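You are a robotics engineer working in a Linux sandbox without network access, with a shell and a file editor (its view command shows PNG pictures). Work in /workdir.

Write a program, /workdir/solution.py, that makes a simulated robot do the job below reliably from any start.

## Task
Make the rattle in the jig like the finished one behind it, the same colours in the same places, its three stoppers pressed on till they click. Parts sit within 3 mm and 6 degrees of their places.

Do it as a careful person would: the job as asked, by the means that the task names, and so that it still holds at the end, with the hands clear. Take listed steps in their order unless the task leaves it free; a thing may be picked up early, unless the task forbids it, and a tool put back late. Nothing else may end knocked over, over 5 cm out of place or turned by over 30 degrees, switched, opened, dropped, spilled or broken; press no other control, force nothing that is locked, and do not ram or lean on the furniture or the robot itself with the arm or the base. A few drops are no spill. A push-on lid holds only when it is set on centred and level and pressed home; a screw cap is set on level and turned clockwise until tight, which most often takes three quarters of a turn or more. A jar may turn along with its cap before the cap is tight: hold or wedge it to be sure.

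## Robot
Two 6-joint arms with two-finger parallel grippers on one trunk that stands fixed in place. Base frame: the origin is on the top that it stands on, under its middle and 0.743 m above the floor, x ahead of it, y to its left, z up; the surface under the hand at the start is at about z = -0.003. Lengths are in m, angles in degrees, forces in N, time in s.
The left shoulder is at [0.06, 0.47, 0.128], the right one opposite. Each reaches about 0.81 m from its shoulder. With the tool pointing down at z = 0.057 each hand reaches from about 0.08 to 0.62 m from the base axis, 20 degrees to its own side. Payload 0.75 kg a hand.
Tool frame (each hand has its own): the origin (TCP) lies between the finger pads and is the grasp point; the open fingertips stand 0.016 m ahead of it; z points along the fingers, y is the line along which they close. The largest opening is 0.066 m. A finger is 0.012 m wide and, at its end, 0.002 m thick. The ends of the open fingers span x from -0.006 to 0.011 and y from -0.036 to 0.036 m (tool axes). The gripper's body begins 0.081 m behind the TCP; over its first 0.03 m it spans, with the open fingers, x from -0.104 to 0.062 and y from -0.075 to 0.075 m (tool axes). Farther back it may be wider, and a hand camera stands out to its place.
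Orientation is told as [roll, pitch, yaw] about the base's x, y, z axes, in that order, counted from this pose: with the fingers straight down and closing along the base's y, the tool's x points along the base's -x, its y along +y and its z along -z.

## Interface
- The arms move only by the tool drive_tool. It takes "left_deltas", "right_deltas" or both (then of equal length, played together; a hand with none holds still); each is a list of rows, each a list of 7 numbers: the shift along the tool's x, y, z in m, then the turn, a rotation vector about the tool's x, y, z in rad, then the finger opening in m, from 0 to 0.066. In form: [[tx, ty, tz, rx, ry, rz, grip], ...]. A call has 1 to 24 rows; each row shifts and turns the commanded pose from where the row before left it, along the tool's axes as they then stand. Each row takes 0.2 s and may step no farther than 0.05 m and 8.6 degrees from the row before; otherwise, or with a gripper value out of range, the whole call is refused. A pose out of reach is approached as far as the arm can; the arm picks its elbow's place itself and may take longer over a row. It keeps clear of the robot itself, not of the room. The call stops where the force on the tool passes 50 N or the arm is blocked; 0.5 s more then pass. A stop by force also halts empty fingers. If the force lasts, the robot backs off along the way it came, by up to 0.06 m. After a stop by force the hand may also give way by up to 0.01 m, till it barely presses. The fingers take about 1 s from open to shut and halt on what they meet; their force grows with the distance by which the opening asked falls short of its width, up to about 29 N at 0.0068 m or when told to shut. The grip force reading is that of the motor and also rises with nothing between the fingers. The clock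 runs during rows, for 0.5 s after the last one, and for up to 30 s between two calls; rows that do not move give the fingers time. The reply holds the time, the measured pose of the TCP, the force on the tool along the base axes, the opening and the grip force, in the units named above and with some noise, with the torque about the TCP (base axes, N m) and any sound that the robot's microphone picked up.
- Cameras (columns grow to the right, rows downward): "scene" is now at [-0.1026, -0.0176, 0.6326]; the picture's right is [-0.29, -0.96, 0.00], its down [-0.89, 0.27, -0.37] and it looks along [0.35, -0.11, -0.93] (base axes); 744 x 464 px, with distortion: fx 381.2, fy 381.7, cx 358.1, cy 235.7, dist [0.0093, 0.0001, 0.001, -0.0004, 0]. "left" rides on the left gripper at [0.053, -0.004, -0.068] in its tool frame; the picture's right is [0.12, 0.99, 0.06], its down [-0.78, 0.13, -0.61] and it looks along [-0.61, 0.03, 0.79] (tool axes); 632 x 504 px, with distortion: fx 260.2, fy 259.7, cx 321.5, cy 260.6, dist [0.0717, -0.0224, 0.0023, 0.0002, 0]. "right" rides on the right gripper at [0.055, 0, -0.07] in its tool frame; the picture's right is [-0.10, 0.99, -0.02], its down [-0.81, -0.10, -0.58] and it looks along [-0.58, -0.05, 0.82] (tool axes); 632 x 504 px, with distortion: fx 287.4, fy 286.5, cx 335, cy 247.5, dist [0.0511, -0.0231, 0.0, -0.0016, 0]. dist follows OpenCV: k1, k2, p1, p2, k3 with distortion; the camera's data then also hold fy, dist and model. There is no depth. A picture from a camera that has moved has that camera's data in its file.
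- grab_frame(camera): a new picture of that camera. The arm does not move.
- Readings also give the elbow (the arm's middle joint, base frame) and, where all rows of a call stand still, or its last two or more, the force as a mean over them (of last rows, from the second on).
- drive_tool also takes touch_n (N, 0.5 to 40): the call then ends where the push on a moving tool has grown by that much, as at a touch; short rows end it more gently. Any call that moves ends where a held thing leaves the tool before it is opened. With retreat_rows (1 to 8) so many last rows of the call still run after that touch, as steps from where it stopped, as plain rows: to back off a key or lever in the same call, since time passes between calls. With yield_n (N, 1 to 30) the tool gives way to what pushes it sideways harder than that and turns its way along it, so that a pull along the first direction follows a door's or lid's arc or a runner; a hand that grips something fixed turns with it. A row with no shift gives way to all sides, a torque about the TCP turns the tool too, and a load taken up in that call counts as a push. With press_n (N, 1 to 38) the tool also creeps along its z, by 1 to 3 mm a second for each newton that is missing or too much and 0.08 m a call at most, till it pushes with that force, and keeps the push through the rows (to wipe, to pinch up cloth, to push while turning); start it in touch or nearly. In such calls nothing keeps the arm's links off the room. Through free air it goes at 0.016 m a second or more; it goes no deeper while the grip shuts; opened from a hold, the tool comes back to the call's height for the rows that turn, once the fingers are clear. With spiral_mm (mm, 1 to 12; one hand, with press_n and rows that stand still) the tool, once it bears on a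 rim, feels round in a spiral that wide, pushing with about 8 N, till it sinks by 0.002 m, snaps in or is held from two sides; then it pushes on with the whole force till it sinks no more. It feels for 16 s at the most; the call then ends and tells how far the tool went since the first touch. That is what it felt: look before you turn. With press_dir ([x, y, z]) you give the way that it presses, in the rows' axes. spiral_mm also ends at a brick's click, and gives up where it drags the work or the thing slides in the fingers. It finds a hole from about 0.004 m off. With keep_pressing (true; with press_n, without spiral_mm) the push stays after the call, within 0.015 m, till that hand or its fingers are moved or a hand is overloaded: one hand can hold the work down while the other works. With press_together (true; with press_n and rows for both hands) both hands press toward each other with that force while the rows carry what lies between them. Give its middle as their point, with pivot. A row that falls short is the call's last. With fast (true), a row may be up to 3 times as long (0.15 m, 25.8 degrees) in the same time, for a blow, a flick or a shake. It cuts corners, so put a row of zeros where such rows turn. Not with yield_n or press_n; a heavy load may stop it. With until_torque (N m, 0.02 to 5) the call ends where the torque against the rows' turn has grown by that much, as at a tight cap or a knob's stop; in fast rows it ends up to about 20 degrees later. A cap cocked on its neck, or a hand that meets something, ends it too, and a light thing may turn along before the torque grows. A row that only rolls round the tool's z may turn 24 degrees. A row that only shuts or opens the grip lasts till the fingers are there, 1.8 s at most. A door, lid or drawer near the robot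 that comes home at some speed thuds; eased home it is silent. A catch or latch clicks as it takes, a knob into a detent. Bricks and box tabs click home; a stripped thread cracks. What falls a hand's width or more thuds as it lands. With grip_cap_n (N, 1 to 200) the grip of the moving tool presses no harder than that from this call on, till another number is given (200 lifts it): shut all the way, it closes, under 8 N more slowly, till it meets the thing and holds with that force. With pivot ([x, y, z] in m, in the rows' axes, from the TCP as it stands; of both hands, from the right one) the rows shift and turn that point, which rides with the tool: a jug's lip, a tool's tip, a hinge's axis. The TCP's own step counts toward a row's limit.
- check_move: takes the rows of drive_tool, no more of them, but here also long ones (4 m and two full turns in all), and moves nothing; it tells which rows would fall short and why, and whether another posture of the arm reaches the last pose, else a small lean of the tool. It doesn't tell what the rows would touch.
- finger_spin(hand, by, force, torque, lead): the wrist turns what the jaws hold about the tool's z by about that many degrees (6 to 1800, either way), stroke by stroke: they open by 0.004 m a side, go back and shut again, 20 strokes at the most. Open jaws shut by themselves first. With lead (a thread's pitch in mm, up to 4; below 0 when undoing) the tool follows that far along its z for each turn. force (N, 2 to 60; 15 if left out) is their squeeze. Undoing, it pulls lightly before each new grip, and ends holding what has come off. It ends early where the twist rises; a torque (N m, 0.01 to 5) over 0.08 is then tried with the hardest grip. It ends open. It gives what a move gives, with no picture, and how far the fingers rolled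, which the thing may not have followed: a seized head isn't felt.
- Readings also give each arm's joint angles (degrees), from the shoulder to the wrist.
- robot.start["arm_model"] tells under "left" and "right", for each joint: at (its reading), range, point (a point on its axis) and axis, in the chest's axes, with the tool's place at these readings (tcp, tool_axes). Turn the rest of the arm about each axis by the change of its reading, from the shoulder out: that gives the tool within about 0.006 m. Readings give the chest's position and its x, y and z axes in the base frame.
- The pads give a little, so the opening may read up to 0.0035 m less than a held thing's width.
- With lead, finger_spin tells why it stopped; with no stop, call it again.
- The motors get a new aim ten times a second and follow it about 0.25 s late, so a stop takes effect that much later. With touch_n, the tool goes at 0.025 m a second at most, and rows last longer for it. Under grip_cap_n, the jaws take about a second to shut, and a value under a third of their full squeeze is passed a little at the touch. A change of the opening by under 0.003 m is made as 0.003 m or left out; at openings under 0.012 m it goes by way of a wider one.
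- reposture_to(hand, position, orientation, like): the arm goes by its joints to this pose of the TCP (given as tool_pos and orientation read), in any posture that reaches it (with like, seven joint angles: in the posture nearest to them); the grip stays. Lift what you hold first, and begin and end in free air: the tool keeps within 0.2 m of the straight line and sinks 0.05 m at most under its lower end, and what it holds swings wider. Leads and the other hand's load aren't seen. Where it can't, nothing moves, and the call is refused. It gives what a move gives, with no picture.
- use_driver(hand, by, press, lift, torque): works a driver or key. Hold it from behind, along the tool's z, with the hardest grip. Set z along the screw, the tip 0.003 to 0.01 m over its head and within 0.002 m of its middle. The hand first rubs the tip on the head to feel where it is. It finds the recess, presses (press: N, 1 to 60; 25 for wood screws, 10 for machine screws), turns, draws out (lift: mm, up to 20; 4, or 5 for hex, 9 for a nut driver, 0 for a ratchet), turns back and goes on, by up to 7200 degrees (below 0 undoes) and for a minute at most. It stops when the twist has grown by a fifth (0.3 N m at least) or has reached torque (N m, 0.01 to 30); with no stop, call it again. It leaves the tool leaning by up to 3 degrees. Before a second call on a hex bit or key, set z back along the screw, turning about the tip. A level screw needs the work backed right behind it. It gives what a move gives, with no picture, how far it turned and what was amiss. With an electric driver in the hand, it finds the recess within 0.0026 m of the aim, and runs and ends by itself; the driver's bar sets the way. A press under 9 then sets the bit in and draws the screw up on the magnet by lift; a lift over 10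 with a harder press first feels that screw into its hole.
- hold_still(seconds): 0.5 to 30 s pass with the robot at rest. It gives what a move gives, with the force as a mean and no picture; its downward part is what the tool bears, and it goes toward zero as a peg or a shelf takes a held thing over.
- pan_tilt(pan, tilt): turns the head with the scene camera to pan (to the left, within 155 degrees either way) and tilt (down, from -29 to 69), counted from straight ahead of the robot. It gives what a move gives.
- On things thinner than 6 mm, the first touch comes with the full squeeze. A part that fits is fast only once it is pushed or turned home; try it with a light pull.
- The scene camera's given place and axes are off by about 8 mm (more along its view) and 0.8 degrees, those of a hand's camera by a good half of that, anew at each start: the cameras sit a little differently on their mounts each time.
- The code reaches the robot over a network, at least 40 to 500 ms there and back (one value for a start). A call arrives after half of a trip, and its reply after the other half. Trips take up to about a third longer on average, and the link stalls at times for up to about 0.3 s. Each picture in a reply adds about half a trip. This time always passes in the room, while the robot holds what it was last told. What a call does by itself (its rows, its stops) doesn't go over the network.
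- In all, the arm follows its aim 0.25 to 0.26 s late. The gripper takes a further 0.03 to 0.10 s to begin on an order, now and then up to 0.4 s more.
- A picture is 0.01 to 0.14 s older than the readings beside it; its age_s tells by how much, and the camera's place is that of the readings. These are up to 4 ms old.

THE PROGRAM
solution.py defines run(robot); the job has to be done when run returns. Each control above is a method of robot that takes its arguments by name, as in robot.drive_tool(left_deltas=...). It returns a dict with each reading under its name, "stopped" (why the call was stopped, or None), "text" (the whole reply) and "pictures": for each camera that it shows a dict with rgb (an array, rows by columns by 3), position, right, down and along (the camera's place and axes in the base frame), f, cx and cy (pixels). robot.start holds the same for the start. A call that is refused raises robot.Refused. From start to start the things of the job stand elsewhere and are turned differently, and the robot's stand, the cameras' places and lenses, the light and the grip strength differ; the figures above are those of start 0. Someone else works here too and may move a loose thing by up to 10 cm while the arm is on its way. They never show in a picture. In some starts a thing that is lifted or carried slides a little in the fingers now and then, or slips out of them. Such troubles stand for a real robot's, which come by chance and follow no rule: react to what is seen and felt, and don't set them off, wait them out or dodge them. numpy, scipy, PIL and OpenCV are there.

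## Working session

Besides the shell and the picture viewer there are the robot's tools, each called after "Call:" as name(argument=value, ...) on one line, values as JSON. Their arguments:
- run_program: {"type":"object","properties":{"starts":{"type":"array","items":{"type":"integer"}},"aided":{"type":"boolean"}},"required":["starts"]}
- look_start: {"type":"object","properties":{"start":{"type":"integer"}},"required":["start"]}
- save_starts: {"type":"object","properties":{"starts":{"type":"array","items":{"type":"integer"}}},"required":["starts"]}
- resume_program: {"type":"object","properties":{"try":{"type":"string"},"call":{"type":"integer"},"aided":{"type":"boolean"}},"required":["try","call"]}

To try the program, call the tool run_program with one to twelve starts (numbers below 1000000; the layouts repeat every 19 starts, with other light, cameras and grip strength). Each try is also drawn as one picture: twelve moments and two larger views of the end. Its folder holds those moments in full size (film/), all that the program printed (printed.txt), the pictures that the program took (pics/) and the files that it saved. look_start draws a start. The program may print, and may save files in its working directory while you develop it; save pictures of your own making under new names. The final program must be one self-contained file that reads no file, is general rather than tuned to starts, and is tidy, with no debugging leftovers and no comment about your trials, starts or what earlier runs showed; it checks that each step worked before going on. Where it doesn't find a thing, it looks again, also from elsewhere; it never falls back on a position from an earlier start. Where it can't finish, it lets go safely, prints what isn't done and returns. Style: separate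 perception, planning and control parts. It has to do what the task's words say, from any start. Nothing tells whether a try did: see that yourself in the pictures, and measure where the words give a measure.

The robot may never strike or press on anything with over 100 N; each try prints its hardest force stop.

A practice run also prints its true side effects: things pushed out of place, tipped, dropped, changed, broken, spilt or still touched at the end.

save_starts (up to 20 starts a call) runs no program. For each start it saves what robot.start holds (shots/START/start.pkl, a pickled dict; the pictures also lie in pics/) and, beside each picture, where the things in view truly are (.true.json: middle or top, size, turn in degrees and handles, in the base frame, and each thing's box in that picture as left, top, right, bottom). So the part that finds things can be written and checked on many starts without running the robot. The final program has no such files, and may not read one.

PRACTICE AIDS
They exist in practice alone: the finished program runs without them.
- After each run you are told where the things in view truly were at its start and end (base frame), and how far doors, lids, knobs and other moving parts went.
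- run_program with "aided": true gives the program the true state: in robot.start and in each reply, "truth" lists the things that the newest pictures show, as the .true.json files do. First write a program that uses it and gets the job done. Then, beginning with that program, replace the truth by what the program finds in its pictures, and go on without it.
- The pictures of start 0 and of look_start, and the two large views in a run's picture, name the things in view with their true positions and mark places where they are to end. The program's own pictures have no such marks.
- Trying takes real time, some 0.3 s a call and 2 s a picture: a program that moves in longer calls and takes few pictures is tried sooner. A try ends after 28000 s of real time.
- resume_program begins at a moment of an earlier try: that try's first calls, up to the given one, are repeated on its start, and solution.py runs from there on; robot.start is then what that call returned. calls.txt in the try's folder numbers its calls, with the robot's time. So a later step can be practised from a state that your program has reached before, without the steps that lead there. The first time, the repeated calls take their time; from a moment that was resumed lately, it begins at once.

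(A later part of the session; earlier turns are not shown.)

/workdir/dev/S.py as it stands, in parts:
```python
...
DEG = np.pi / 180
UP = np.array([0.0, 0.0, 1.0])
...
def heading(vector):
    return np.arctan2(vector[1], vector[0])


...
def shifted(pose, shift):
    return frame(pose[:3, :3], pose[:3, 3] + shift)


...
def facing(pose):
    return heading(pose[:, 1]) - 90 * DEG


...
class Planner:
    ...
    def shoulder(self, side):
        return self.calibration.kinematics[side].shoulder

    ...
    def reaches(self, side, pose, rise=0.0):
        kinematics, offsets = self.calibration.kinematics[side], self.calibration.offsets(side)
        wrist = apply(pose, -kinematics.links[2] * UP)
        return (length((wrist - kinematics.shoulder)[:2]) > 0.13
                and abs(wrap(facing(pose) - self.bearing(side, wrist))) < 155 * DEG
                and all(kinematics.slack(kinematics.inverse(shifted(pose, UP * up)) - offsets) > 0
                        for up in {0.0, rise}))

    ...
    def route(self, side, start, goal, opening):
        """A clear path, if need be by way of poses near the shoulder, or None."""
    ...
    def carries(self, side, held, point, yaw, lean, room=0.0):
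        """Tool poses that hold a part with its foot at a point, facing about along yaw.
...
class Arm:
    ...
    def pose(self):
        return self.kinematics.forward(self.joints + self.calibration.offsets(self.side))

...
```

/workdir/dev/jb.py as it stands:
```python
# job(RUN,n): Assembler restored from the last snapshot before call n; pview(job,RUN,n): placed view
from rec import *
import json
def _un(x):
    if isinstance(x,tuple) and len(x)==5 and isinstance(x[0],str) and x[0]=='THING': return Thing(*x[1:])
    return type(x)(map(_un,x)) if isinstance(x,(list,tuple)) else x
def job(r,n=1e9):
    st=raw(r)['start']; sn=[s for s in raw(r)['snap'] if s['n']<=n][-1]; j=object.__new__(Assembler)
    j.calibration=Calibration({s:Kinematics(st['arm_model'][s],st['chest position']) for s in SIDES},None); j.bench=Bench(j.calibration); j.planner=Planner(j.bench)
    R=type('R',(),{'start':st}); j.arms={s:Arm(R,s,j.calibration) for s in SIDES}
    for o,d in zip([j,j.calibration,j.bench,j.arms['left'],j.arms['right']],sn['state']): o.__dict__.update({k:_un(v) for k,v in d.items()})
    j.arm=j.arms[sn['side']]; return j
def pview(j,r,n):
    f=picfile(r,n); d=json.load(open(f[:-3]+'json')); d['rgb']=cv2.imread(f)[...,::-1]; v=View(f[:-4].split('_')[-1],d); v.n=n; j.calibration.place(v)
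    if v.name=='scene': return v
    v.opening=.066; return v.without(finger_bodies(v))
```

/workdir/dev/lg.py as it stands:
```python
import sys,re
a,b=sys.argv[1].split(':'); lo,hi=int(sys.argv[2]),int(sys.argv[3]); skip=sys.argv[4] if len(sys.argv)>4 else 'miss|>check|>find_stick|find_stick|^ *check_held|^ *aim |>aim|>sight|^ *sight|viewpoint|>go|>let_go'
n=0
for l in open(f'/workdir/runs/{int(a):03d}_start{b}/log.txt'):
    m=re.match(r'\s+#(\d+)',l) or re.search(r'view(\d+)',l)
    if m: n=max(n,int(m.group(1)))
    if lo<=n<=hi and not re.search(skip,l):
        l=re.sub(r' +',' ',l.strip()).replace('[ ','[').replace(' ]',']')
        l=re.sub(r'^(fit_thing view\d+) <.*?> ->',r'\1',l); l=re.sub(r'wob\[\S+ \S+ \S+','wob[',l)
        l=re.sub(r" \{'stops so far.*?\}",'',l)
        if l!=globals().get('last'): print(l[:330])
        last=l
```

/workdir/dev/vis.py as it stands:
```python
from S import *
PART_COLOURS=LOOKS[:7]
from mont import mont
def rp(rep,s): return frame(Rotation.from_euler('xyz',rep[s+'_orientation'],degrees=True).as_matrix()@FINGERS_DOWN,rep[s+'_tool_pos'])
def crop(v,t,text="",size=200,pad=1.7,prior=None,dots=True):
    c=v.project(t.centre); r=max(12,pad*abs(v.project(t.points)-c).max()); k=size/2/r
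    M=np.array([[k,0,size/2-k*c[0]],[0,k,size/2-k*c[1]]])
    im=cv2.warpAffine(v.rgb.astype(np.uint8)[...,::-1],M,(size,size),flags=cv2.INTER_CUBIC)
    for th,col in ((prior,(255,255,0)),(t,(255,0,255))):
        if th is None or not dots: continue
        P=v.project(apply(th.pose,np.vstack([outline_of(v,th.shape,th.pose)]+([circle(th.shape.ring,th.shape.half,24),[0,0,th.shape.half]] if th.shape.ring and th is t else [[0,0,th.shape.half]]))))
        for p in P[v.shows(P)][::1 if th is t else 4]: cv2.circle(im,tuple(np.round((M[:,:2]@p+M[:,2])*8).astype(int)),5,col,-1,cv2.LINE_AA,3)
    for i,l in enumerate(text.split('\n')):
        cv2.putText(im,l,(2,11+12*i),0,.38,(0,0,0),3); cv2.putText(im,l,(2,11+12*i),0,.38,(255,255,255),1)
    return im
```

```bash
cd /workdir/dev && cat > t70.py <<'E'
from jb import *
r='37:233'
j=job(r,125)
planner, side, held, rest = j.planner, j.arm.side, j.held, j.bench.rest
along = rest[:3, 0] * np.sign(rest[:3, 0] @ (rest[:3, 3] - planner.shoulder(side)))
ps=list(itertools.islice(planner.carries(side, held, rest[:3, 3], heading(along), 20 * DEG),12))
print(len(ps), j.arm.pose[:3,3])
for p in ps:
    q=shifted(p,UP*0.02)
    print(p[:3,3].round(3), np.degrees(facing(p)).round(), np.degrees(p[:2,2]).round(1), planner.route(side,j.arm.pose,q,0.03) is not None, [planner.reaches(side,shifted(p,UP*h)) for h in (0.02,0.025,0.03,0.04,0.05,0.06)])
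E
python3 t70.py
```

```text
12 [0.33243116 0.24506175 0.05830188]
[ 0.387 -0.044  0.036] -88.0 [ 3.5 -5.8] False [True, True, False, False, False, False]
[ 0.386 -0.044  0.036] -96.0 [ 3.4 -5.7] False [True, True, False, False, False, False]
[ 0.387 -0.044  0.036] -81.0 [ 3.5 -5.8] False [True, True, False, False, False, False]
[ 0.386 -0.044  0.036] -103.0 [ 3.4 -5.7] False [True, True, False, False, False, False]
[ 0.388 -0.044  0.036] -74.0 [ 3.5 -5.8] False [True, True, False, False, False, False]
[ 0.388 -0.044  0.036] -66.0 [ 3.5 -5.8] False [True, True, False, False, False, False]
[ 0.389 -0.044  0.036] -59.0 [ 3.6 -5.8] True [True, True, False, False, False, False]
[ 0.389 -0.043  0.036] -51.0 [ 3.6 -5.8] True [True, True, False, False, False, False]
[ 0.39  -0.043  0.036] -44.0 [ 3.6 -5.8] True [True, True, False, False, False, False]
[ 0.387 -0.044  0.037] -88.0 [ 5.2 -8.5] True [True, True, True, True, True, True]
[ 0.386 -0.044  0.037] -96.0 [ 5.2 -8.5] True [True, True, True, True, True, True]
[ 0.387 -0.044  0.037] -81.0 [ 5.3 -8.5] True [True, True, True, True, True, True]
```

```bash
cd /workdir/dev && python3 lg.py 37:238 455 492 | cut -c1-200 | head -90; cat p2.py
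```

```text
#455 t742 l n1 [344.8 -24.5 51.1] [4.5, 0.8, 88.5] F [15.1, -24.7, 0.3] w44.2>44.2/0.0
#456 t744 l n5 [345.4 -23.4 31.6] [4.1, 0.8, 88.8] F [6.5, -10.0, -2.8] w44.2>44.2/0.2
learn_from_jig view457 -> [341.5 28.6 2.1]y90t[0. -0.] 219/246 wob[ 0.1 0.1 -0.4 0.5 -0.1 -0.5] tab2.4 s0.958 0.1s
fit_thing view457 <green [344.5 -32.3 27.] ax[0.5 2.9 57.2] q0.51> 49/96 sw-0.08 0.0s
fit_thing view457 <green [344.5 -32.4 27.1] ax[0.1 3. 57.2] q0.50> 48/96 sw0.01 0.0s
#458 t746 l n1 [345.1 -23. 36.3] [4.0, 0.9, 88.7] F [12.6, -21.5, -2.3] w44.2>44.2/0.0
#459 t746 l n1 [343.9 -20.8 36.9] [4.4, 0.5, 88.7] F [8.1, -16.4, -2.9] w44.2>44.2/0.0
#460 t748 l n1 [345.1 -22.6 37.5] [4.1, 0.9, 89.0] F [15.0, -25.5, -1.0] w44.2>44.2/0.0
#461 t748 l n1 [344.8 -21.6 36.8] [4.0, 0.7, 89.0] F [10.9, -17.1, -3.2] w44.2>44.2/0.0
learn_from_jig view462 -> [341.2 28.9 2.3]y90t[0.1 0.] 218/254 wob[ 0.1 0.1 -0.1 0.8 -0. -0.6] tab2.4 s0.958 0.1s
fit_thing view462 <green [344.5 -32.7 27.5] ax[0.7 5.2 57.1] q0.55> 53/96 sw0.21 0.0s
straddled green [0.7 -2.5 -6.5] ax [-5.4 -0.9 -57.]
#463 t752 l n3 [344.5 -20.7 37.] [4.1, 0.6, 89.0] F [9.6, -17.1, 0.1] w22.5>29.4/8.3 {'grip_cap_n': 6}
#464 t753 l n3 [344.5 -20.7 37.] [4.1, 0.6, 89.0] F [9.6, -16.3, 0.5] w22.5>29.4/7.0 {'grip_cap_n': 6}
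#465 t754 l n3 [344.5 -20.7 37.] [4.1, 0.6, 89.0] F [10.4, -17.2, -0.5] w22.5>29.4/9.8 {'grip_cap_n': 12}
#466 t756 l n4 [344.9 -19.2 67.2] [4.2, 0.6, 88.6] F [-1.2, 0.5, -7.8] w22.5>29.4/9.6
fit_thing view467 <green [342. -31.2 58.6] ax[0.9 6.7 56.9] q0.55> 42/77 sw0.24 0.0s
held <green [4.4 0.1 9.2] ax[-7. -0.9 -56.9] q0.55>
>thread 2
#468 t762 l n24 [341.4 73. 110.3] [-4.6, -4.9, -73.4] F [10.4, -15.2, 1.2] w22.5>29.4/9.7
#469 t766 l n16 [330.8 132.9 101.5] [2.2, -10.6, 179.3] F [-1.4, -0.2, 4.0] w22.5>29.4/9.7
go -> [330.4 132.3 93.8]y-180t[-7. 0.8] 0.1s
fit_thing view470 <green [335.7 128.9 88.8] ax[0.1 0.1 57.3] q0.53> 41/77 sw0.11 0.0s
held <green [4.5 0. 9.] ax[-6.9 -0.2 -56.9] q0.53>
learn_from_jig view470 None -> [341.2 28.6 2.2]y90t[-0.1 -0.1] 283/302 wob[ -0.1 0.2 -0. 0.3 0.2 -0.4] tab2.5 s0.958 0.1s
aim-pose [5.8 4.6 -30.8]
#471 t768 l n3 [336.8 135.9 81.3] [2.0, -10.8, 179.4] F [2.4, -1.9, 5.0] w22.5>29.4/10.1
#472 t769 l n1 [337.3 137.5 74.] [2.2, -10.6, 179.8] F [1.2, -1.9, 5.2] w22.5>29.4/9.3
fit_thing view473 <green [342.4 132.9 63.3] ax[-1.1 0.5 57.3] q0.56> 43/77 sw0.02 0.0s
held <green [4.4 -0. 8.9] ax[-7.9 -0.5 -56.8] q0.56>
learn_from_jig view473 None -> [341.4 27.9 2.5]y90t[-0.1 -0.1] 169/176 wob[ -0.1 -0.2 0.1 0.2 0. -0.4] tab2.5 s0.958 0.1s
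aim-pose [-0.3 -0.7 -3.3]
#474 t771 l n1 [337.4 137.7 73.] [2.2, -10.6, 179.8] F [1.8, -2.0, 5.6] w22.5>29.4/10.4
#475 t772 l n1 [336.7 137. 71.6] [2.6, -10.8, 179.6] F [2.6, -3.4, 4.2] w22.5>29.4/9.6
#476 t773 l n1 [337.5 137.3 72.6] [2.4, -10.6, 179.7] F [-8.1, 8.9, -2.7] w22.5>29.4/9.3
#477 t774 l n1 [336.8 137. 72.9] [2.3, -10.5, 179.9] F [-7.5, 7.2, -1.6] w22.5>29.4/9.3
#478 t776 l n7 [336.2 136.9 62.8] [2.3, -10.4, -180.0] F [0.6, 0.0, 4.0] w22.5>29.4/9.5
fit_thing view479 <green [341.4 132. 52.7] ax[-0.5 1.1 57.3] q0.56> 43/77 sw0.23 0.0s
held <green [4.5 -0.1 8.6] ax[-7.1 -0.8 -56.9] q0.56>
learn_from_jig view479 None -> [341.1 28. 2.5]y90t[-0.1 -0.] 136/137 wob[ 0. -0.2 0.1 0.3 0.2 -0.4] tab2.5 s0.958 0.1s
aim-pose [0.4 0.1 7.5]
#480 t778 l n3 [335.9 136.5 62.3] [2.3, -10.5, -179.9] F [-3.8, 4.0, 2.3] w41.5>41.4/0.1 {'grip_cap_n': 200}
#481 t780 l n4 [335.8 136.9 85.] [2.1, -10.7, 179.7] F [-1.2, 0.1, -7.5] w41.5>41.4/0.0
>seated green 2 0.5
learn_from_jig view482 None -> [341.3 28.5 2.4]y90t[-0.1 -0.] 250/280 wob[ -0. 0.2 -0. 0.3 0.1 -0.5] tab2.5 s0.958 0.1s
fit_thing view482 <green [341.1 132.4 50.3] ax[-3.6 0.6 57.2] q0.64> 61/96 sw-0.43 0.0s
fit_thing view482 <green [341.1 132.4 50.4] ax[-3.1 0.5 57.2] q0.65> 62/96 sw-0.41 0.0s
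#483 t784 l n12 [332.4 141.5 106.5] [0.0, -4.2, -157.4] F [-9.0, 10.9, -3.0] w66.0>65.9/0.1
go -> [334.6 135. 105.]y-157t[0. 0.] 0.1s
learn_from_jig view484 None -> [341.3 28.5 2.3]y90t[-0. -0.1] 325/342 wob[ -0.1 0.3 -0. 0.1 0.1 -0.5] tab2.5 s0.958 0.1s
fit_thing view484 <green [341.2 132. 50.3] ax[0.2 0.5 57.3] q0.66> 63/96 sw-0.14 0.0s
#485 t787 l n10 [336.9 143.5 104.8] [2.7, -2.8, 157.2] F [-4.1, 3.3, 1.5] w66.0>65.9/0.0
go -> [338.5 138.9 105.]y-203t[0. 0.] 0.0s
learn_from_jig view486 None -> [341.1 28.5 2.4]y90t[-0. -0.] 308/329 wob[ 0. 0.4 -0. 0.2 0.2 -0.5] tab2.4 s0.958 0.1s
fit_thing view486 <green [341.3 133. 49.7] ax[0.5 0.1 57.3] q0.66> 63/96 sw-0.00 0.0s
seated -> False 0.5s
mount -> False 2.2s
>mount green 2
>find green
>survey 0 60
#487 t793 l n24 [296.6 429. 215.8] [-5.1, -2.0, -38.3] F [10.0, -1.9, 3.5] w66.0>65.9/0.0
#488 t795 l n6 [257.7 465.3 238.9] [-5.5, 0.8, -2.3] F [8.4, -2.0, 3.9] w66.0>65.9/0.1
go -> [262.8 469.9 239.5]y0t[0. 0.] 0.0s
>head_view 0 60
head_view -> view490 0.0s
learn_from_jig view490 -> [339.3 28.4 2.8]y90t[0. -0.] 183/244 wob[ 0.1 -0.7 1.2 0.2 0.2 -0.5] tab2.5 s0.958 0.1s
fit_thing view490 <wood [237.4 -266.5 2.4] ax[0. -0. 57.3] q0.99> 149/150 sw-1.31 0.0s
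fit_thing view490 <wood [371.6 345.4 2.5] ax[0. 0. 57.3] q0.97> 145/150 sw-1.55 0.0s
find_boards view490 -> True 0.6s
survey -> True 1.7s
>survey -30 66
>head_view -30 66
head_view -> view492 0.0s
learn_from_jig view492 -> [341.5 26.2 3.]y90t[0. 0.1] 212/245 wob[ -0.7 1.3 0.3 0.2 0.2 -0.5] tab2.4 s0.958 0.1s
fit_thing view492 <wood [239.8 -268.7 2.4] ax[0. -0. 57.3] q0.99> 148/150 sw-1.22 0.0s
fit_thing view492 <wood [369.5 340.7 2.4] ax[-0. 0. 57.3] q0.97> 145/150 sw-0.48 0.0s
find_boards view492 -> True 0.6s
survey -> True 1.6s
>survey 30 66
>head_view 30 66
# pictures from several runs: RUN:START:view ...
from rec import *
import sys
ims=[]
for a in sys.argv[1:]:
    r,n=a.rsplit(':',1); m=picmap(r); n=min(m,key=lambda k:abs(k-int(n)-.1))
    im=cv2.imread(m[n]); cv2.putText(im,f'{r} {n}',(5,20),0,.7,(255,0,255),2); ims.append(im)
cv2.imwrite('v.png',mont(ims,min(3,len(ims))))
```

```bash
cd /workdir/dev && python3 p2.py 37:238:462 37:238:479 37:238:482 37:238:484 37:238:486 37:238:490; cat ../runs/037_start238/printed.txt | tail -5; ls ../runs/037_start238/ ../runs/037_start238/film
```

```text
Not done: no green bottle top was found. The three pins hold [3, 3, 2] of their 4 parts each.
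calls 678 cpu 97 filled [3, 3, 2] 585go 585go 651go 651go 676find
../runs/037_start238/:
calls.txt
film
film.png
log.txt
pics
printed.txt
rec.pkl
solution.py

../runs/037_start238/film:
00_0s.png
01_33s.png
02_91s.png
03_133s.png
04_219s.png
05_305s.png
06_476s.png
07_650s.png
08_797s.png
09_808s.png
10_1000s.png
11_1162s.png
```

View /workdir/dev/v.png

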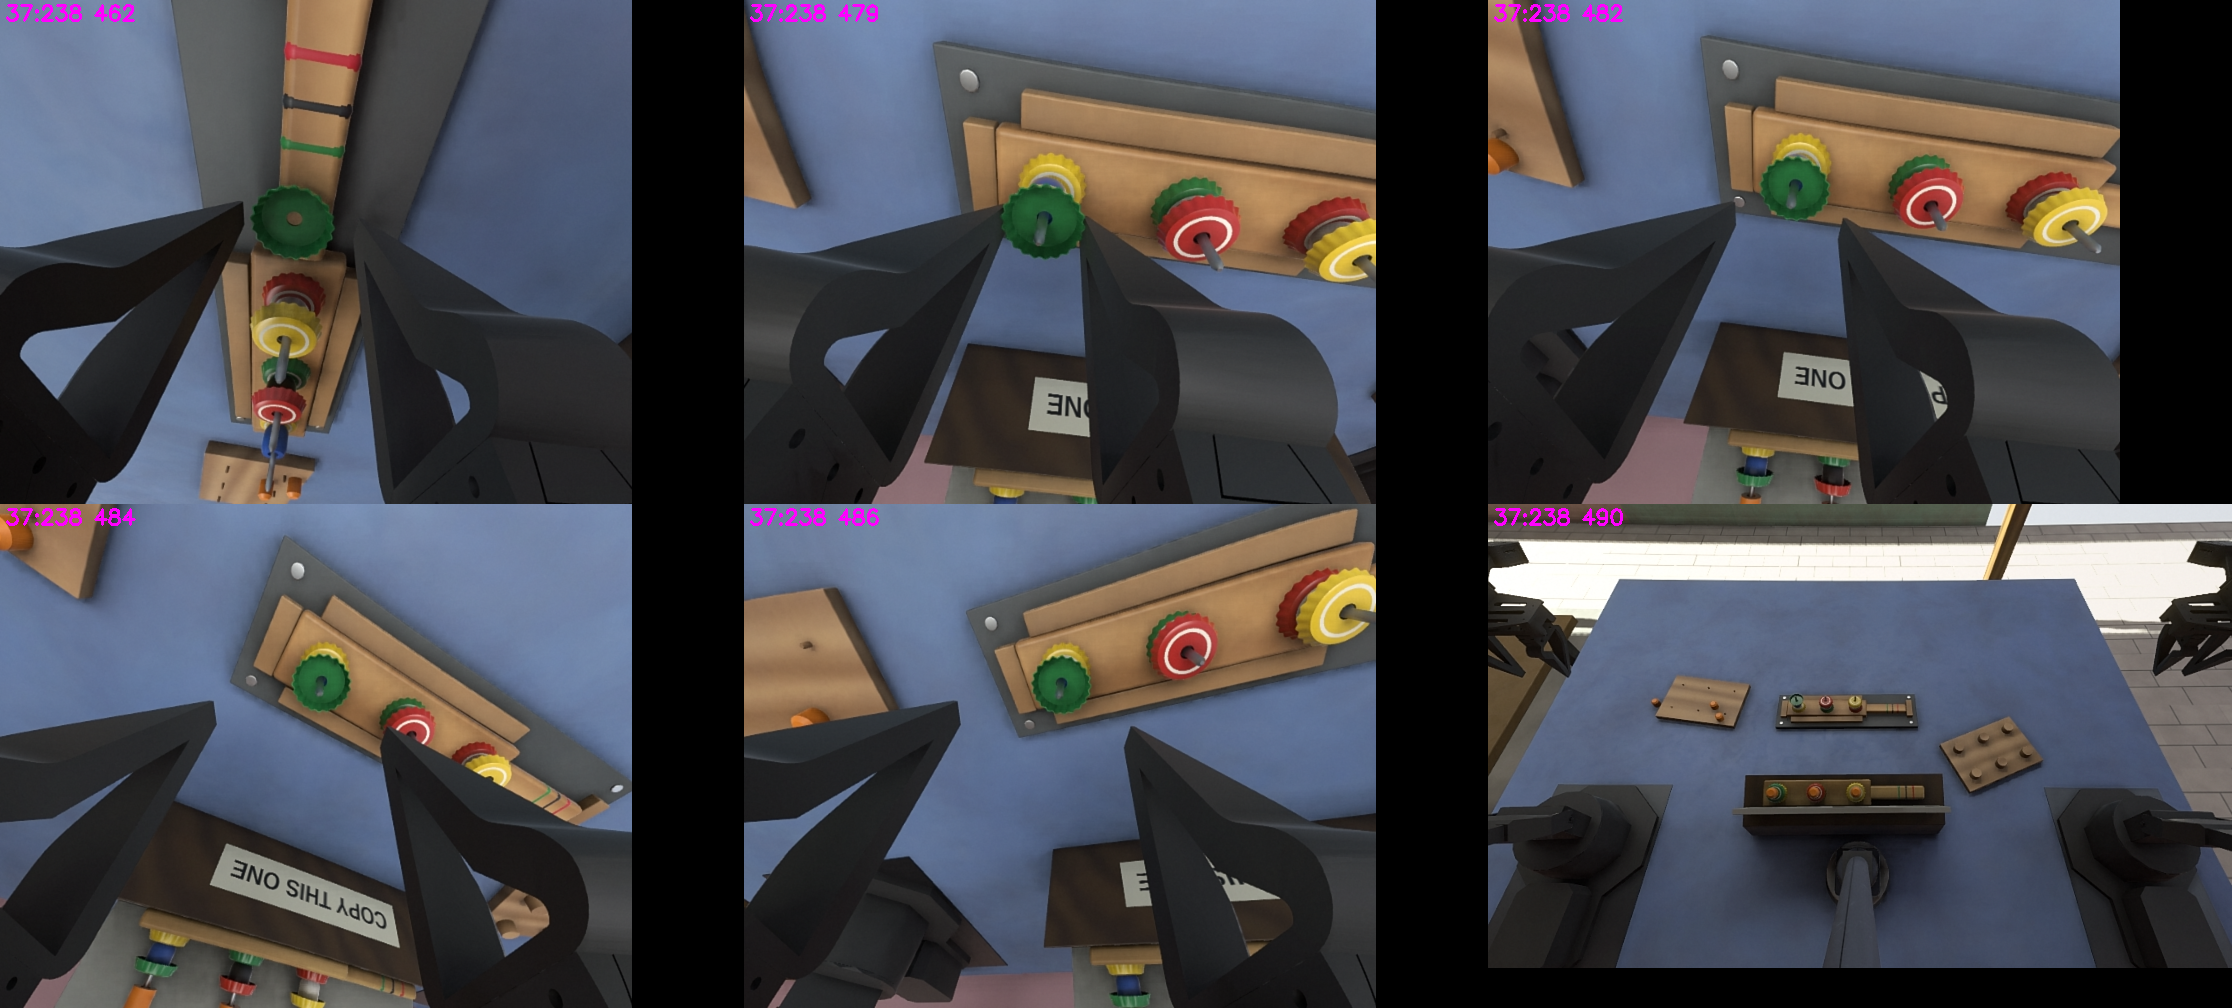

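```bash
cd /workdir/dev && python3 lg.py 37:238 385 455 | cut -c1-170 | grep -v "^learn_from" | head -130
```

```text
#385 t638 l n1 [343.2 -21.1 51.1] [4.2, 1.2, 88.3] F [15.1, -25.3, 1.0] w43.7>44.6/0.0
#386 t639 l n1 [344.3 -22.3 51.8] [3.9, 1.6, 88.3] F [9.7, -15.7, -1.7] w43.7>44.6/0.1
#387 t641 l n5 [344.7 -21.5 32.5] [4.4, 0.3, 88.9] F [-3.7, 4.9, 1.2] w43.7>44.6/0.0
fit_thing view388 <red [341.6 -33.1 25.6] ax[-0.2 0.8 57.3] q0.98> 94/96 sw0.19 0.0s
#389 t643 l n1 [346.1 -23.5 35.1] [4.0, 1.2, 88.7] F [17.2, -25.9, -0.5] w43.7>44.6/0.0
#390 t644 l n1 [343.1 -21.6 36.5] [4.5, 0.7, 88.7] F [-0.1, 1.6, -6.3] w43.7>44.6/0.0
#391 t645 l n1 [346. -25.4 43.2] [3.8, 1.6, 88.7] F [-12.0, 21.0, -2.6] w43.7>44.6/0.1
#392 t646 l n1 [345.8 -24.4 37.8] [3.9, 1.3, 88.7] F [-1.8, 3.6, 2.1] w43.7>44.6/0.2
#393 t647 l n1 [345.2 -23.5 35.2] [4.1, 1.1, 88.7] F [5.7, -8.9, 0.6] w43.7>44.6/0.0
#394 t648 l n1 [343.3 -20.9 31.6] [4.5, 0.4, 88.7] F [10.2, -16.3, 1.2] w43.7>44.6/0.2
#395 t649 l n1 [343.1 -21.7 31.5] [4.5, 0.7, 88.7] F [3.5, -4.1, -3.6] w43.7>44.6/0.1
#396 t650 l n1 [344. -22.9 32.4] [4.3, 0.9, 89.0] F [9.3, -14.0, -3.1] w43.7>44.6/0.0
fit_thing view397 <red [341.7 -33.1 25.8] ax[-0.3 0.8 57.3] q0.97> 93/96 sw0.31 0.0s
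#398 t651 l n1 [344.3 -21.5 33.4] [4.2, 0.5, 88.9] F [-1.3, 0.9, -7.9] w43.7>44.6/0.1
#399 t652 l n1 [345.2 -22.6 37.4] [3.9, 1.0, 88.5] F [4.0, -8.8, -3.7] w43.7>44.6/0.0
#400 t653 l n1 [344. -22. 34.2] [4.3, 1.0, 88.7] F [10.0, -16.1, 2.5] w43.7>44.6/0.1
#401 t654 l n1 [343.9 -21.6 33.2] [4.4, 0.9, 88.7] F [2.4, -5.5, -1.0] w43.7>44.6/0.1
#402 t655 l n1 [344.8 -23. 37.5] [3.9, 1.1, 89.1] F [-11.1, 19.6, -1.0] w43.7>44.6/0.1
#403 t656 l n1 [344.6 -23.8 35.5] [4.3, 1.1, 88.5] F [-14.3, 22.2, -1.8] w43.7>44.6/0.1
#404 t657 l n1 [344.7 -22.5 35.5] [4.5, 0.8, 88.5] F [-14.0, 22.5, -2.1] w43.7>44.6/0.1
fit_thing view405 <red [341.6 -33. 25.8] ax[-0.2 0.9 57.3] q0.98> 94/96 sw0.31 0.0s
straddled red [0.1 0.2 -6.3] ax [-1.1 0.5 -57.3]
#406 t660 l n3 [345.7 -21.8 36.] [4.2, 0.5, 88.4] F [-3.7, 5.8, 2.7] w22.5>29.4/8.1 {'grip_cap_n': 6}
#407 t662 l n3 [345.7 -21.8 36.] [4.2, 0.5, 88.4] F [-3.3, 4.9, 2.4] w22.5>29.4/7.6 {'grip_cap_n': 6}
#408 t663 l n3 [345.7 -21.8 36.] [4.2, 0.5, 88.4] F [-3.8, 5.5, 2.6] w22.5>29.1/10.2 {'grip_cap_n': 12}
#409 t665 l n4 [345.1 -21.4 63.8] [4.2, 0.6, 88.2] F [-1.2, 0.9, -7.3] w22.5>29.1/9.6
fit_thing view410 <red [342.6 -32.3 53.8] ax[-0.2 1.2 57.3] q0.95> 73/77 sw0.40 0.0s
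held <red [3.5 -0.1 10.6] ax[-1.5 0.2 -57.3] q0.95>
>thread 1
#411 t671 l n24 [337. 37.2 109.9] [-4.1, -1.4, -78.6] F [12.4, -17.8, 0.8] w22.5>29.1/9.3
#412 t675 l n15 [331. 73.7 100.8] [1.9, -5.4, 179.6] F [1.9, -3.0, 3.9] w22.5>29.1/9.7
go -> [330.7 70. 94.7]y-180t[-1.5 -0.2] 0.1s
fit_thing view413 <red [334.7 67.8 89.5] ax[-0.2 0.5 57.3] q0.97> 75/77 sw0.10 0.0s
held <red [3.5 -0.1 10.6] ax[-1.6 0.1 -57.3] q0.97>
aim-pose [7.3 3.2 -29.8]
#414 t677 l n3 [338.5 77.1 80.5] [1.9, -5.4, 179.5] F [1.7, -2.9, 4.5] w22.5>29.1/9.5
#415 t678 l n1 [338.8 76.7 74.4] [2.0, -5.2, 179.8] F [2.7, -2.2, 4.4] w22.5>29.1/10.4
fit_thing view416 <red [342.5 69.9 63.9] ax[-0.4 0.6 57.3] q0.99> 76/77 sw0.21 0.0s
held <red [3.5 -0.1 10.6] ax[-1.6 0.1 -57.3] q0.99>
aim-pose [-0.3 -0.1 -3.6]
#417 t680 l n7 [338.4 77.3 60.5] [1.9, -5.2, -180.0] F [2.9, -2.2, 5.0] w22.5>29.1/9.8
fit_thing view418 <red [341.7 71. 49.4] ax[-0.2 0.6 57.3] q0.99> 76/77 sw0.28 0.0s
held <red [3.5 -0.1 10.6] ax[-1.5 0. -57.3] q0.99>
aim-pose [0.1 -0.4 9.9]
#419 t683 l n3 [337.9 77.5 58.8] [1.9, -5.4, -179.9] F [-2.0, 1.4, 3.7] w41.5>41.3/0.1 {'grip_cap_n': 200}
#420 t684 l n4 [337.3 77.9 83.4] [1.9, -5.5, 179.8] F [-0.8, 1.2, -6.7] w41.5>41.3/0.0
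>seated red 1 0.5
fit_thing view421 <red [341.7 71.2 42.1] ax[-0.9 0.2 57.3] q0.96> 92/96 sw0.31 0.0s
seated -> True 0.1s
mount -> True 1.8s
>mount green 2
>find green
>inspect [289.4 -310.7 22.2]
#422 t691 l n24 [280.7 448.2 230.8] [-5.1, -0.5, -16.3] F [9.0, -1.8, 4.4] w41.5>41.3/0.1
#423 t692 l n3 [258.5 465.6 242.5] [-5.6, 0.5, -2.0] F [9.3, -0.6, 4.9] w41.5>41.3/0.2
go -> [262.8 469.9 239.5]y0t[0. 0.] 0.2s
#424 t696 r n13 [294. -282.6 87.2] [-1.1, -1.4, 34.8] F [-4.1, -4.2, 3.0] w66.0>65.9/0.1
go -> [292.1 -281.9 91.1]y35t[0. 0.] 0.0s
#426 t698 r n6 [328.2 -329.4 87.5] [-0.4, -0.8, 35.4] F [-11.3, -4.0, -3.6] w66.0>65.9/0.0
go -> [326.4 -331.1 91.1]y35t[0. 0.] 0.0s
fit_thing view425 <wood [238.3 -268.1 -0.1] ax[0. -0. 57.3] q1.00> 68/68 sw-0.11 0.0s
locate_part view425 green [285.4 -310.7 16.3] -> <green [289.9 -310.9 22.6] ax[0.3 0. 57.3] q0.93> 89/96 sw0.25 0.0s
fit_thing view427 <green [290.1 -310.3 22.7] ax[-0.3 0.7 57.3] q0.95> 91/96 sw0.15 0.0s
inspect -> [<green [290.1 -310.3 22.7] ax[-0.3 0.7 57.3] q2.94>] 1.3s
find -> <green [290.1 -310.3 22.7] ax[-0.3 0.7 57.3] q4.00> 1.3s
>pick <green [290.1 -310.3 22.7] ax[-0.3 0.7 57.3] q4.00>
>approach <green [290.1 -310.3 22.7] ax[-0.3 0.7 57.3] q4.00>
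#428 t703 r n5 [296.8 -302.9 57.5] [-0.8, -1.2, 37.8] F [2.3, 0.4, 7.1] w43.5>43.0/0.1
go -> [292.2 -308.6 54.2]y38t[0. 0.] 0.0s
approach -> <grasp [292.2 -308.6 32.2]y38t[0. 0.] w43 c2.4> 0.8s
fit_thing view429 <green [290. -310.8 22.8] ax[0.2 0.4 57.3] q0.92> 88/96 sw0.26 0.0s
#430 t704 r n1 [293.1 -307.6 44.9] [-0.6, -1.5, 38.0] F [1.5, 2.6, 7.4] w43.5>43.0/0.0
#431 t705 r n1 [293.7 -308.6 43.4] [-0.5, -1.4, 38.0] F [-0.5, 1.6, 6.5] w43.5>43.0/0.1
#432 t706 r n1 [293.6 -309.1 42.3] [-0.5, -1.1, 37.9] F [-3.6, -1.7, 3.0] w43.5>43.0/0.0
#433 t707 r n1 [294.4 -307.6 44.3] [-0.8, -1.2, 37.9] F [1.4, -0.2, -9.7] w43.5>43.0/0.1
#434 t709 r n4 [294.6 -307.4 32.9] [-0.7, -1.9, 38.0] F [3.4, 1.4, 6.9] w43.5>43.0/0.1
fit_thing view435 <green [290.2 -310.9 23.5] ax[0.3 0.2 57.3] q0.94> 90/96 sw0.09 0.0s
#436 t710 r n1 [293. -308.1 30.3] [-0.5, -1.0, 37.8] F [-10.0, -6.8, -0.6] w43.5>43.0/0.1
#437 t711 r n1 [294.3 -307.6 30.1] [-0.6, -1.0, 37.6] F [-5.7, -3.7, 3.0] w43.5>43.0/0.1
fit_thing view438 <green [290.2 -310.8 23.4] ax[0.4 0.3 57.3] q0.94> 90/96 sw0.11 0.0s
straddled green [-0.1 0. -7.5] ax [-0.3 -0.1 -57.3]
#439 t714 r n3 [295.4 -308. 30.3] [-0.7, -1.1, 37.6] F [-9.5, -5.9, 0.0] w22.5>30.1/5.1 {'grip_cap_n': 6}
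#440 t716 r n3 [295.4 -308. 30.3] [-0.7, -1.2, 37.6] F [-8.1, -6.6, 0.6] w22.5>30.1/4.1 {'grip_cap_n': 6}
#441 t717 r n3 [295.3 -307.9 30.3] [-0.6, -1.2, 37.5] F [-8.8, -5.7, -0.4] w22.5>29.8/10.0 {'grip_cap_n': 12}
#442 t718 r n4 [295.4 -307.8 58.4] [-0.6, -0.8, 37.5] F [-0.3, 0.4, -11.1] w22.5>29.8/9.7
fit_thing view443 <green [290.6 -311.7 52.7] ax[0.8 0.4 57.3] q1.00> 78/78 sw0.14 0.0s
held <green [3.1 -0.3 8.5] ax[-0.5 -0.1 -57.3] q1.00>
>set_down
>lay
#444 t722 r n11 [339.8 -31.3 51.5] [-1.3, -0.9, 90.2] F [2.9, 3.5, 5.7] w22.5>29.8/10.3
go -> [341.5 -31.9 55.1]y-270t[0.1 0.5] 0.0s
#445 t723 r n1 [341.2 -29.1 39.6] [-1.1, -0.6, 90.2] F [-11.9, -17.1, 0.4] w22.5>29.8/9.7
#446 t724 r n2 [344.1 -26.9 34.6] [-1.6, -1.3, 90.2] F [1.9, 5.3, 5.7] w22.5>29.8/10.2
#447 t725 r n1 [342.5 -28.1 31.9] [-1.2, -1.2, 90.1] F [9.5, 14.7, 0.1] w22.5>29.8/9.6
#448 t727 r n3 [341.5 -28.9 29.4] [-1.1, -1.2, 90.1] F [10.2, 16.6, 0.5] w41.5>41.8/0.1 {'grip_cap_n': 200}
#449 t728 r n4 [342.3 -27.7 52.5] [-1.1, -1.0, 90.1] F [-1.8, -2.5, -8.7] w41.5>41.8/0.1
mount -> False 2.4s
>mount green 2
>find green
#450 t733 r n18 [267.2 -471.3 241.3] [0.1, -2.5, -0.1] F [11.5, -0.4, 5.4] w41.5>41.8/0.1
go -> [262.8 -470.1 239.5]y0t[0. 0.] 0.0s
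find -> <green [342.2 -34.6 26.5] ax[0.1 -0.1 57.3] q4.00> 0.0s
>pick <green [342.2 -34.6 26.5] ax[0.1 -0.1 57.3] q4.00>
>approach <green [342.2 -34.6 26.5] ax[0.1 -0.1 57.3] q4.00>
#451 t738 l n19 [328.6 -32.1 73.8] [2.1, 1.0, 88.5] F [5.9, -8.9, 3.5] w44.2>44.2/0.1
go -> [341.9 -31.8 58.]y-270t[0. 0.] 0.0s
approach -> <grasp [341.9 -31.8 36.]y-270t[0. 0.] w44 c5.3> 0.5s
fit_thing view452 <green [342.2 -35.2 25.] ax[-0. 0.5 57.3] q0.98> 94/96 sw0.24 0.0s
#453 t740 l n2 [342.3 -22.7 28.2] [5.2, -1.0, 88.5] F [-14.3, 24.0, 0.1] w44.2>44.2/0.0
#454 t741 l n1 [346.1 -26.5 46.7] [4.5, 0.8, 88.5] F [-1.3, 1.5, -6.6] w44.2>44.2/0.1
#455 t742 l n1 [344.8 -24.5 51.1] [4.5, 0.8, 88.5] F [15.1, -24.7, 0.3] w44.2>44.2/0.0
```

```bash
cd /workdir/dev && cat rec.py; sed -n 1,200p dbg.py 2>/dev/null | head -120; ls
```

```text
from vis import *
import pickle,glob
def rundir(r):
    a,b=r.split(':'); return f'/workdir/runs/{int(a):03d}_start{b}'
_c={}
import functools
@functools.cache
def picmap(r):
    calls=[int(l.split()[0]) for l in open(rundir(r)+'/calls.txt') if 'grab_frame' in l]
    files=sorted((f for f in glob.glob(rundir(r)+'/pics/*.png') if '/000_' not in f),key=lambda f:int(f.split('/')[-1].split('_')[0]))
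    calls=calls[-len(files):]
    return dict(zip(calls,files))
def picfile(r,n): return picmap(r)[n]
def mkview(r,d):
    v=object.__new__(View); v.__dict__.update(d); v.hidden=cv2.imdecode(d['hidden'],0); f=picfile(r,d['n'])
    if f not in _c:
        if len(_c)>20: _c.clear()
        _c[f]=(cv2.imread(f)[...,::-1].astype(np.float32),{})
    v.rgb,v.cache=_c[f]; return v
def full(r,x):
    if isinstance(x,dict) and 'focal' in x: return mkview(r,x)
    if isinstance(x,tuple) and len(x) in (3,4) and isinstance(x[0],str): return Thing(*x)
    return x
@functools.cache
def raw(r): return pickle.load(open(rundir(r)+'/rec.pkl','rb'))
def recs(r,names=None,lo=0,hi=1e9):
    for e in raw(r)['rec']:
        if (names is None or e['name'] in names) and lo<=e['args'][0]['n']<=hi:
            yield dict(e,args=[full(r,x) for x in e['args']],out=full(r,e['out']))
def mkcal(r,pre):
    st=raw(r)['start']; c=object.__new__(Calibration); c.__dict__.update(pre); c.kinematics={s:Kinematics(st['arm_model'][s],st['chest position']) for s in SIDES}; return c
# ---------------------------------------------------------------- debug hooks (never in the final file)
import pickle, time, traceback, copy, sys
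np.set_printoptions(linewidth=220, suppress=True, precision=1)
_ERR = []; _LOG = []; _REC = []; _N = [0]; _TRUTH = {}
def log(*a): _LOG.append(' '.join(str(x) for x in a))
def _short(a):
    if isinstance(a, Thing): return f'<{a.colour} {a.centre*1e3} ax{a.axis*57.3} q{a.score:.2f}>'
    if isinstance(a, Grasp): return f'<grasp {_short(a.pose)} w{a.opening*1e3:.0f} c{a.cost:.1f}>'
    if isinstance(a, View): return f'view{a.n}'
    if isinstance(a, np.ndarray) and a.shape == (4, 4): return f'{a[:3,3]*1e3}y{facing(a)*57.3:.0f}t{a[:2,2]*57.3}'
    if isinstance(a, np.ndarray): return str(a*1e3) if a.size < 7 else 'arr'
    if isinstance(a, float): return f'{a:.4g}'
    if isinstance(a, (list, tuple)): return '[' + ' '.join(_short(x) for x in a[:8]) + ']'
    return str(a)[:60] if isinstance(a, (str, int, bool, type(None), np.bool_)) else ''
class _Spy:
    def __init__(s, r): s.r = r; s.start = r.start; s.Refused = r.Refused
    def __getattr__(s, name):
        def call(**kw):
            _N[0] += 1
            rep = getattr(s.r, name)(**kw)
            known = ('left_', 'right_', 'chest', 'head', 'clock', 'stopped', 'text', 'pictures', 'truth', 'taken', 'left joints', 'right joints')
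            extra = {k: v for k, v in rep.items() if not k.startswith(known)}
            if name == 'drive_tool':
                for side in SIDES:
                    if side + '_deltas' in kw:
                        log(f'    #{_N[0]} t{rep["clock"]:.0f} {side[0]} n{len(kw[side+"_deltas"])}', np.array(rep[side+'_tool_pos'])*1e3, rep[side+'_orientation'], 'F', rep[side+'_ft_force'],
                            f'w{kw[side+"_deltas"][-1][6]*1e3:.1f}>{rep[side+"_opening"]*1e3:.1f}/{rep[side+"_finger_force"]}', {k: v for k, v in kw.items() if 'deltas' not in k} or '', rep['stopped'] or '', extra or '')
                if 'press_n' in kw: log('      TEXT', [l for l in rep['text'].split('\n') if not l.startswith(known)])
            elif extra: log('    extra', extra)
            for t in rep.get('truth') or []: _TRUTH.setdefault(_N[0], []).append(t)
            return rep
        return call
_vi = View.__init__
def _vinit(s, *a): _vi(s, *a); s.n = _N[0]
View.__init__ = _vinit
def _lite(v):
    if isinstance(v, list): return [_lite(x) for x in v]
    if not isinstance(v, View): return (v.colour, v.pose.copy(), v.score, v.spread) if isinstance(v, Thing) else v
    d = {k: x for k, x in v.__dict__.items() if k not in ('rgb', 'cache', 'hidden')}; d['hidden'] = cv2.imencode('.png', v.hidden)[1]; return d
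_DEPTH = []; _SNAP = []
def _plain(x):
    if isinstance(x, Thing): return ('THING', x.colour, x.pose.copy(), x.score, x.spread.copy())
    if isinstance(x, (list, tuple)): return type(x)(map(_plain, x))
    return copy.deepcopy(x)
def _unplain(x):
    if isinstance(x, tuple) and len(x) == 5 and isinstance(x[0], str) and x[0] == 'THING': return Thing(*x[1:])
    if isinstance(x, (list, tuple)): return type(x)(map(_unplain, x))
    return x
def _objs(j): return [j, j.calibration, j.bench, j.arms['left'], j.arms['right']]
def _snap(j, name, args):
    skip = ('robot', 'calibration', 'bench', 'planner', 'arms', 'arm', 'kinematics')
    _SNAP.append(dict(n=_N[0], name=name, args=_plain(args), side=j.arm.side, state=[{k: _plain(v) for k, v in o.__dict__.items() if k not in skip} for o in _objs(j)]))
def _restore(j, snap):
    for o, d in zip(_objs(j), snap['state']): o.__dict__.update({k: _unplain(v) for k, v in d.items()})
    j.arm = j.arms[snap['side']]; _N[0] = snap['n']
    args = list(_unplain(snap['args']))
    return [min(j.bench.parts, key=lambda p: length(p.centre - a.centre)) if isinstance(a, Thing) else a for a in args]
def _trace(owner, name, quiet_in=(), rec=False, enter=False):
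    f = owner[name] if isinstance(owner, dict) else getattr(owner, name, None)
    if f is None: return
    def g(*a, **k):
        quiet = any(q in _DEPTH for q in quiet_in)
        if enter and name in ('mount', 'pick', 'thread', 'set_down', 'press_home', 'recover', 'find', 'pass_on', 'finish', 'turn_over'): _snap(a[0], name, a[1:])
        if enter: log(' ' * len(_DEPTH) + f'>{name}', *map(_short, a))
        pre = copy.deepcopy({q: x for q, x in a[0].__dict__.items() if q != 'kinematics'}) if rec and isinstance(a[0], Calibration) else None
        args = [_lite(x) for x in a[pre is not None:]] if rec else None
        _DEPTH.append(name); t = time.process_time()
        try: r = f(*a, **k)
        except Exception as e:
            if not getattr(e, 'told', 0): log('!!', name, repr(e)); e.told = 1; _ERR.append(f'{_N[0]}{name}')
            raise
        finally: _DEPTH.pop()
        if rec and not quiet: _REC.append(dict(name=name, ctx=list(_DEPTH), args=args, pre=pre, out=_lite(r), q=_LASTFIT[0]))
        if name == 'check_held': log('      held', _short(a[0].held))
        if name == 'aim': log('      aim-pose', (r - a[0].arm.pose)[:3, 3] * 1e3)
        if not quiet and not (name == 'locate_part' and r is None) and (not enter or r is not None): log(' ' * len(_DEPTH) + f'{name}', *([] if enter else map(_short, a[:3 if name != 'fit_thing' else 2])), '->', _short(r), _LASTFIT[0] if rec else '', f'{time.process_time()-t:.1f}s')
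        return r
    if isinstance(owner, dict): owner[name] = g
    else: setattr(owner, name, g)
_LASTFIT = [None]; _fo = fit_outline
def fit_outline(*a):
    f = _fo(*a); _LASTFIT[0] = f'{f.matched}/{f.tried}' + (f' wob{f.values[35:44]*np.r_[[57.3]*3,[1e3]*5,57.3]} tab{f.values[32]*1e3:.1f} s{f.values[34]:.3f}' if len(f.values) > 40 else f' sw{f.values[6]:.2f}'); return f
_trace(globals(), 'fit_thing', ('locate_part',), True); _trace(globals(), 'locate_part', (), True)
for _n in ('learn_from_jig', 'learn_from_fingers'): _trace(Calibration, _n, (), True)
for _n in ('find_stand', 'read_pattern', 'find_boards'): _trace(Bench, _n)

for _n, _f in list(vars(Assembler).items()):
    if callable(_f) and _n not in ('__init__', 'work_with', 'assemble', 'park', 'insist', 'hand_view', 'follow_leads', 'straddle'): _trace(Assembler, _n, enter=True)
_af = Arm.follow
def _follow(s, path, *a, **k):
    r = _af(s, path, *a, **k); log('      miss', (s.pose - path[-1])[:3, 3] * 1e3, 'dq*10', (s.joints + s.calibration.offsets(s.side) - s.kinematics.inverse(path[-1])) * 573, 'lag', s.lag / s.PLAY); return r
Arm.follow = _follow
_st = Assembler.straddle
def _straddle(s, part, grasp):
    r = _st(s, part, grasp); log('      straddled', r.colour, (apply(invert(s.arm.pose), r.centre) - TIP) * 1e3, 'ax', r.axis @ s.arm.pose[:3, :3] * 57.3); return r
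Assembler.straddle = _straddle
_ai = Assembler.__init__; _JOB = []
def _ainit(s, r): _ai(s, r); _JOB.append(s)
Assembler.__init__ = _ainit
_run = run
def run(robot):
    try: _run(_Spy(robot))
    except BaseException: log(traceback.format_exc()); print(traceback.format_exc()[-90:])
    finally:
        open('log.txt', 'w').write('\n'.join(_LOG))
        print('calls', _N[0], 'cpu', round(time.process_time()), 'filled', _JOB[0].calibration.filled, *_ERR[:12])
        pickle.dump(dict(rec=_REC, snap=_SNAP, truth=_TRUTH, start={k: v for k, v in robot.start.items() if k != 'pictures'}), open('rec.pkl', 'wb'))
S.py
ba0.py
ba1.py
ba_007_start14.pkl
ba_007_start19.pkl
ba_007_start3.pkl
ba_007_start4.pkl
bad.py
base.py
bm.py
build.py
cols.pkl
dbg.py
ed.py
er.py
err1.py
exp1.py
exp2.py
exp3.py
exp4.py
exp5.py
faults.py
fing.py
fits.py
fr.py
hard.pkl
jb.py
jf.py
jf2.py
layouts.pkl
ld.py
lg.py
ly.py
m0.png
m1.png
m2.png
m3.png
m4.png
mont.py
ms.py
mv.py
p2.py
pics.py
pk.py
plot.py
pr.py
pr2.py
rec.py
res.py
rp.py
st.py
t1.py
t10.py
t11.py
t12.py
t13.py
t14.py
t15.py
t16.py
t17.py
t18.py
t19.py
t2.py
t20.py
t21.py
t22.py
t23.py
t24.py
t25.py
t26.py
t27.py
t28.py
t29.py
t3.py
t30.py
t31.py
t32.py
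t33.py
t4.py
t40.py
t41.py
t42.py
t43.py
t44.py
t45.py
t5.py
t6.py
t7.py
t70.py
t8.py
t9.py
th.py
th2.py
unused.py
v.png
vis.py
```

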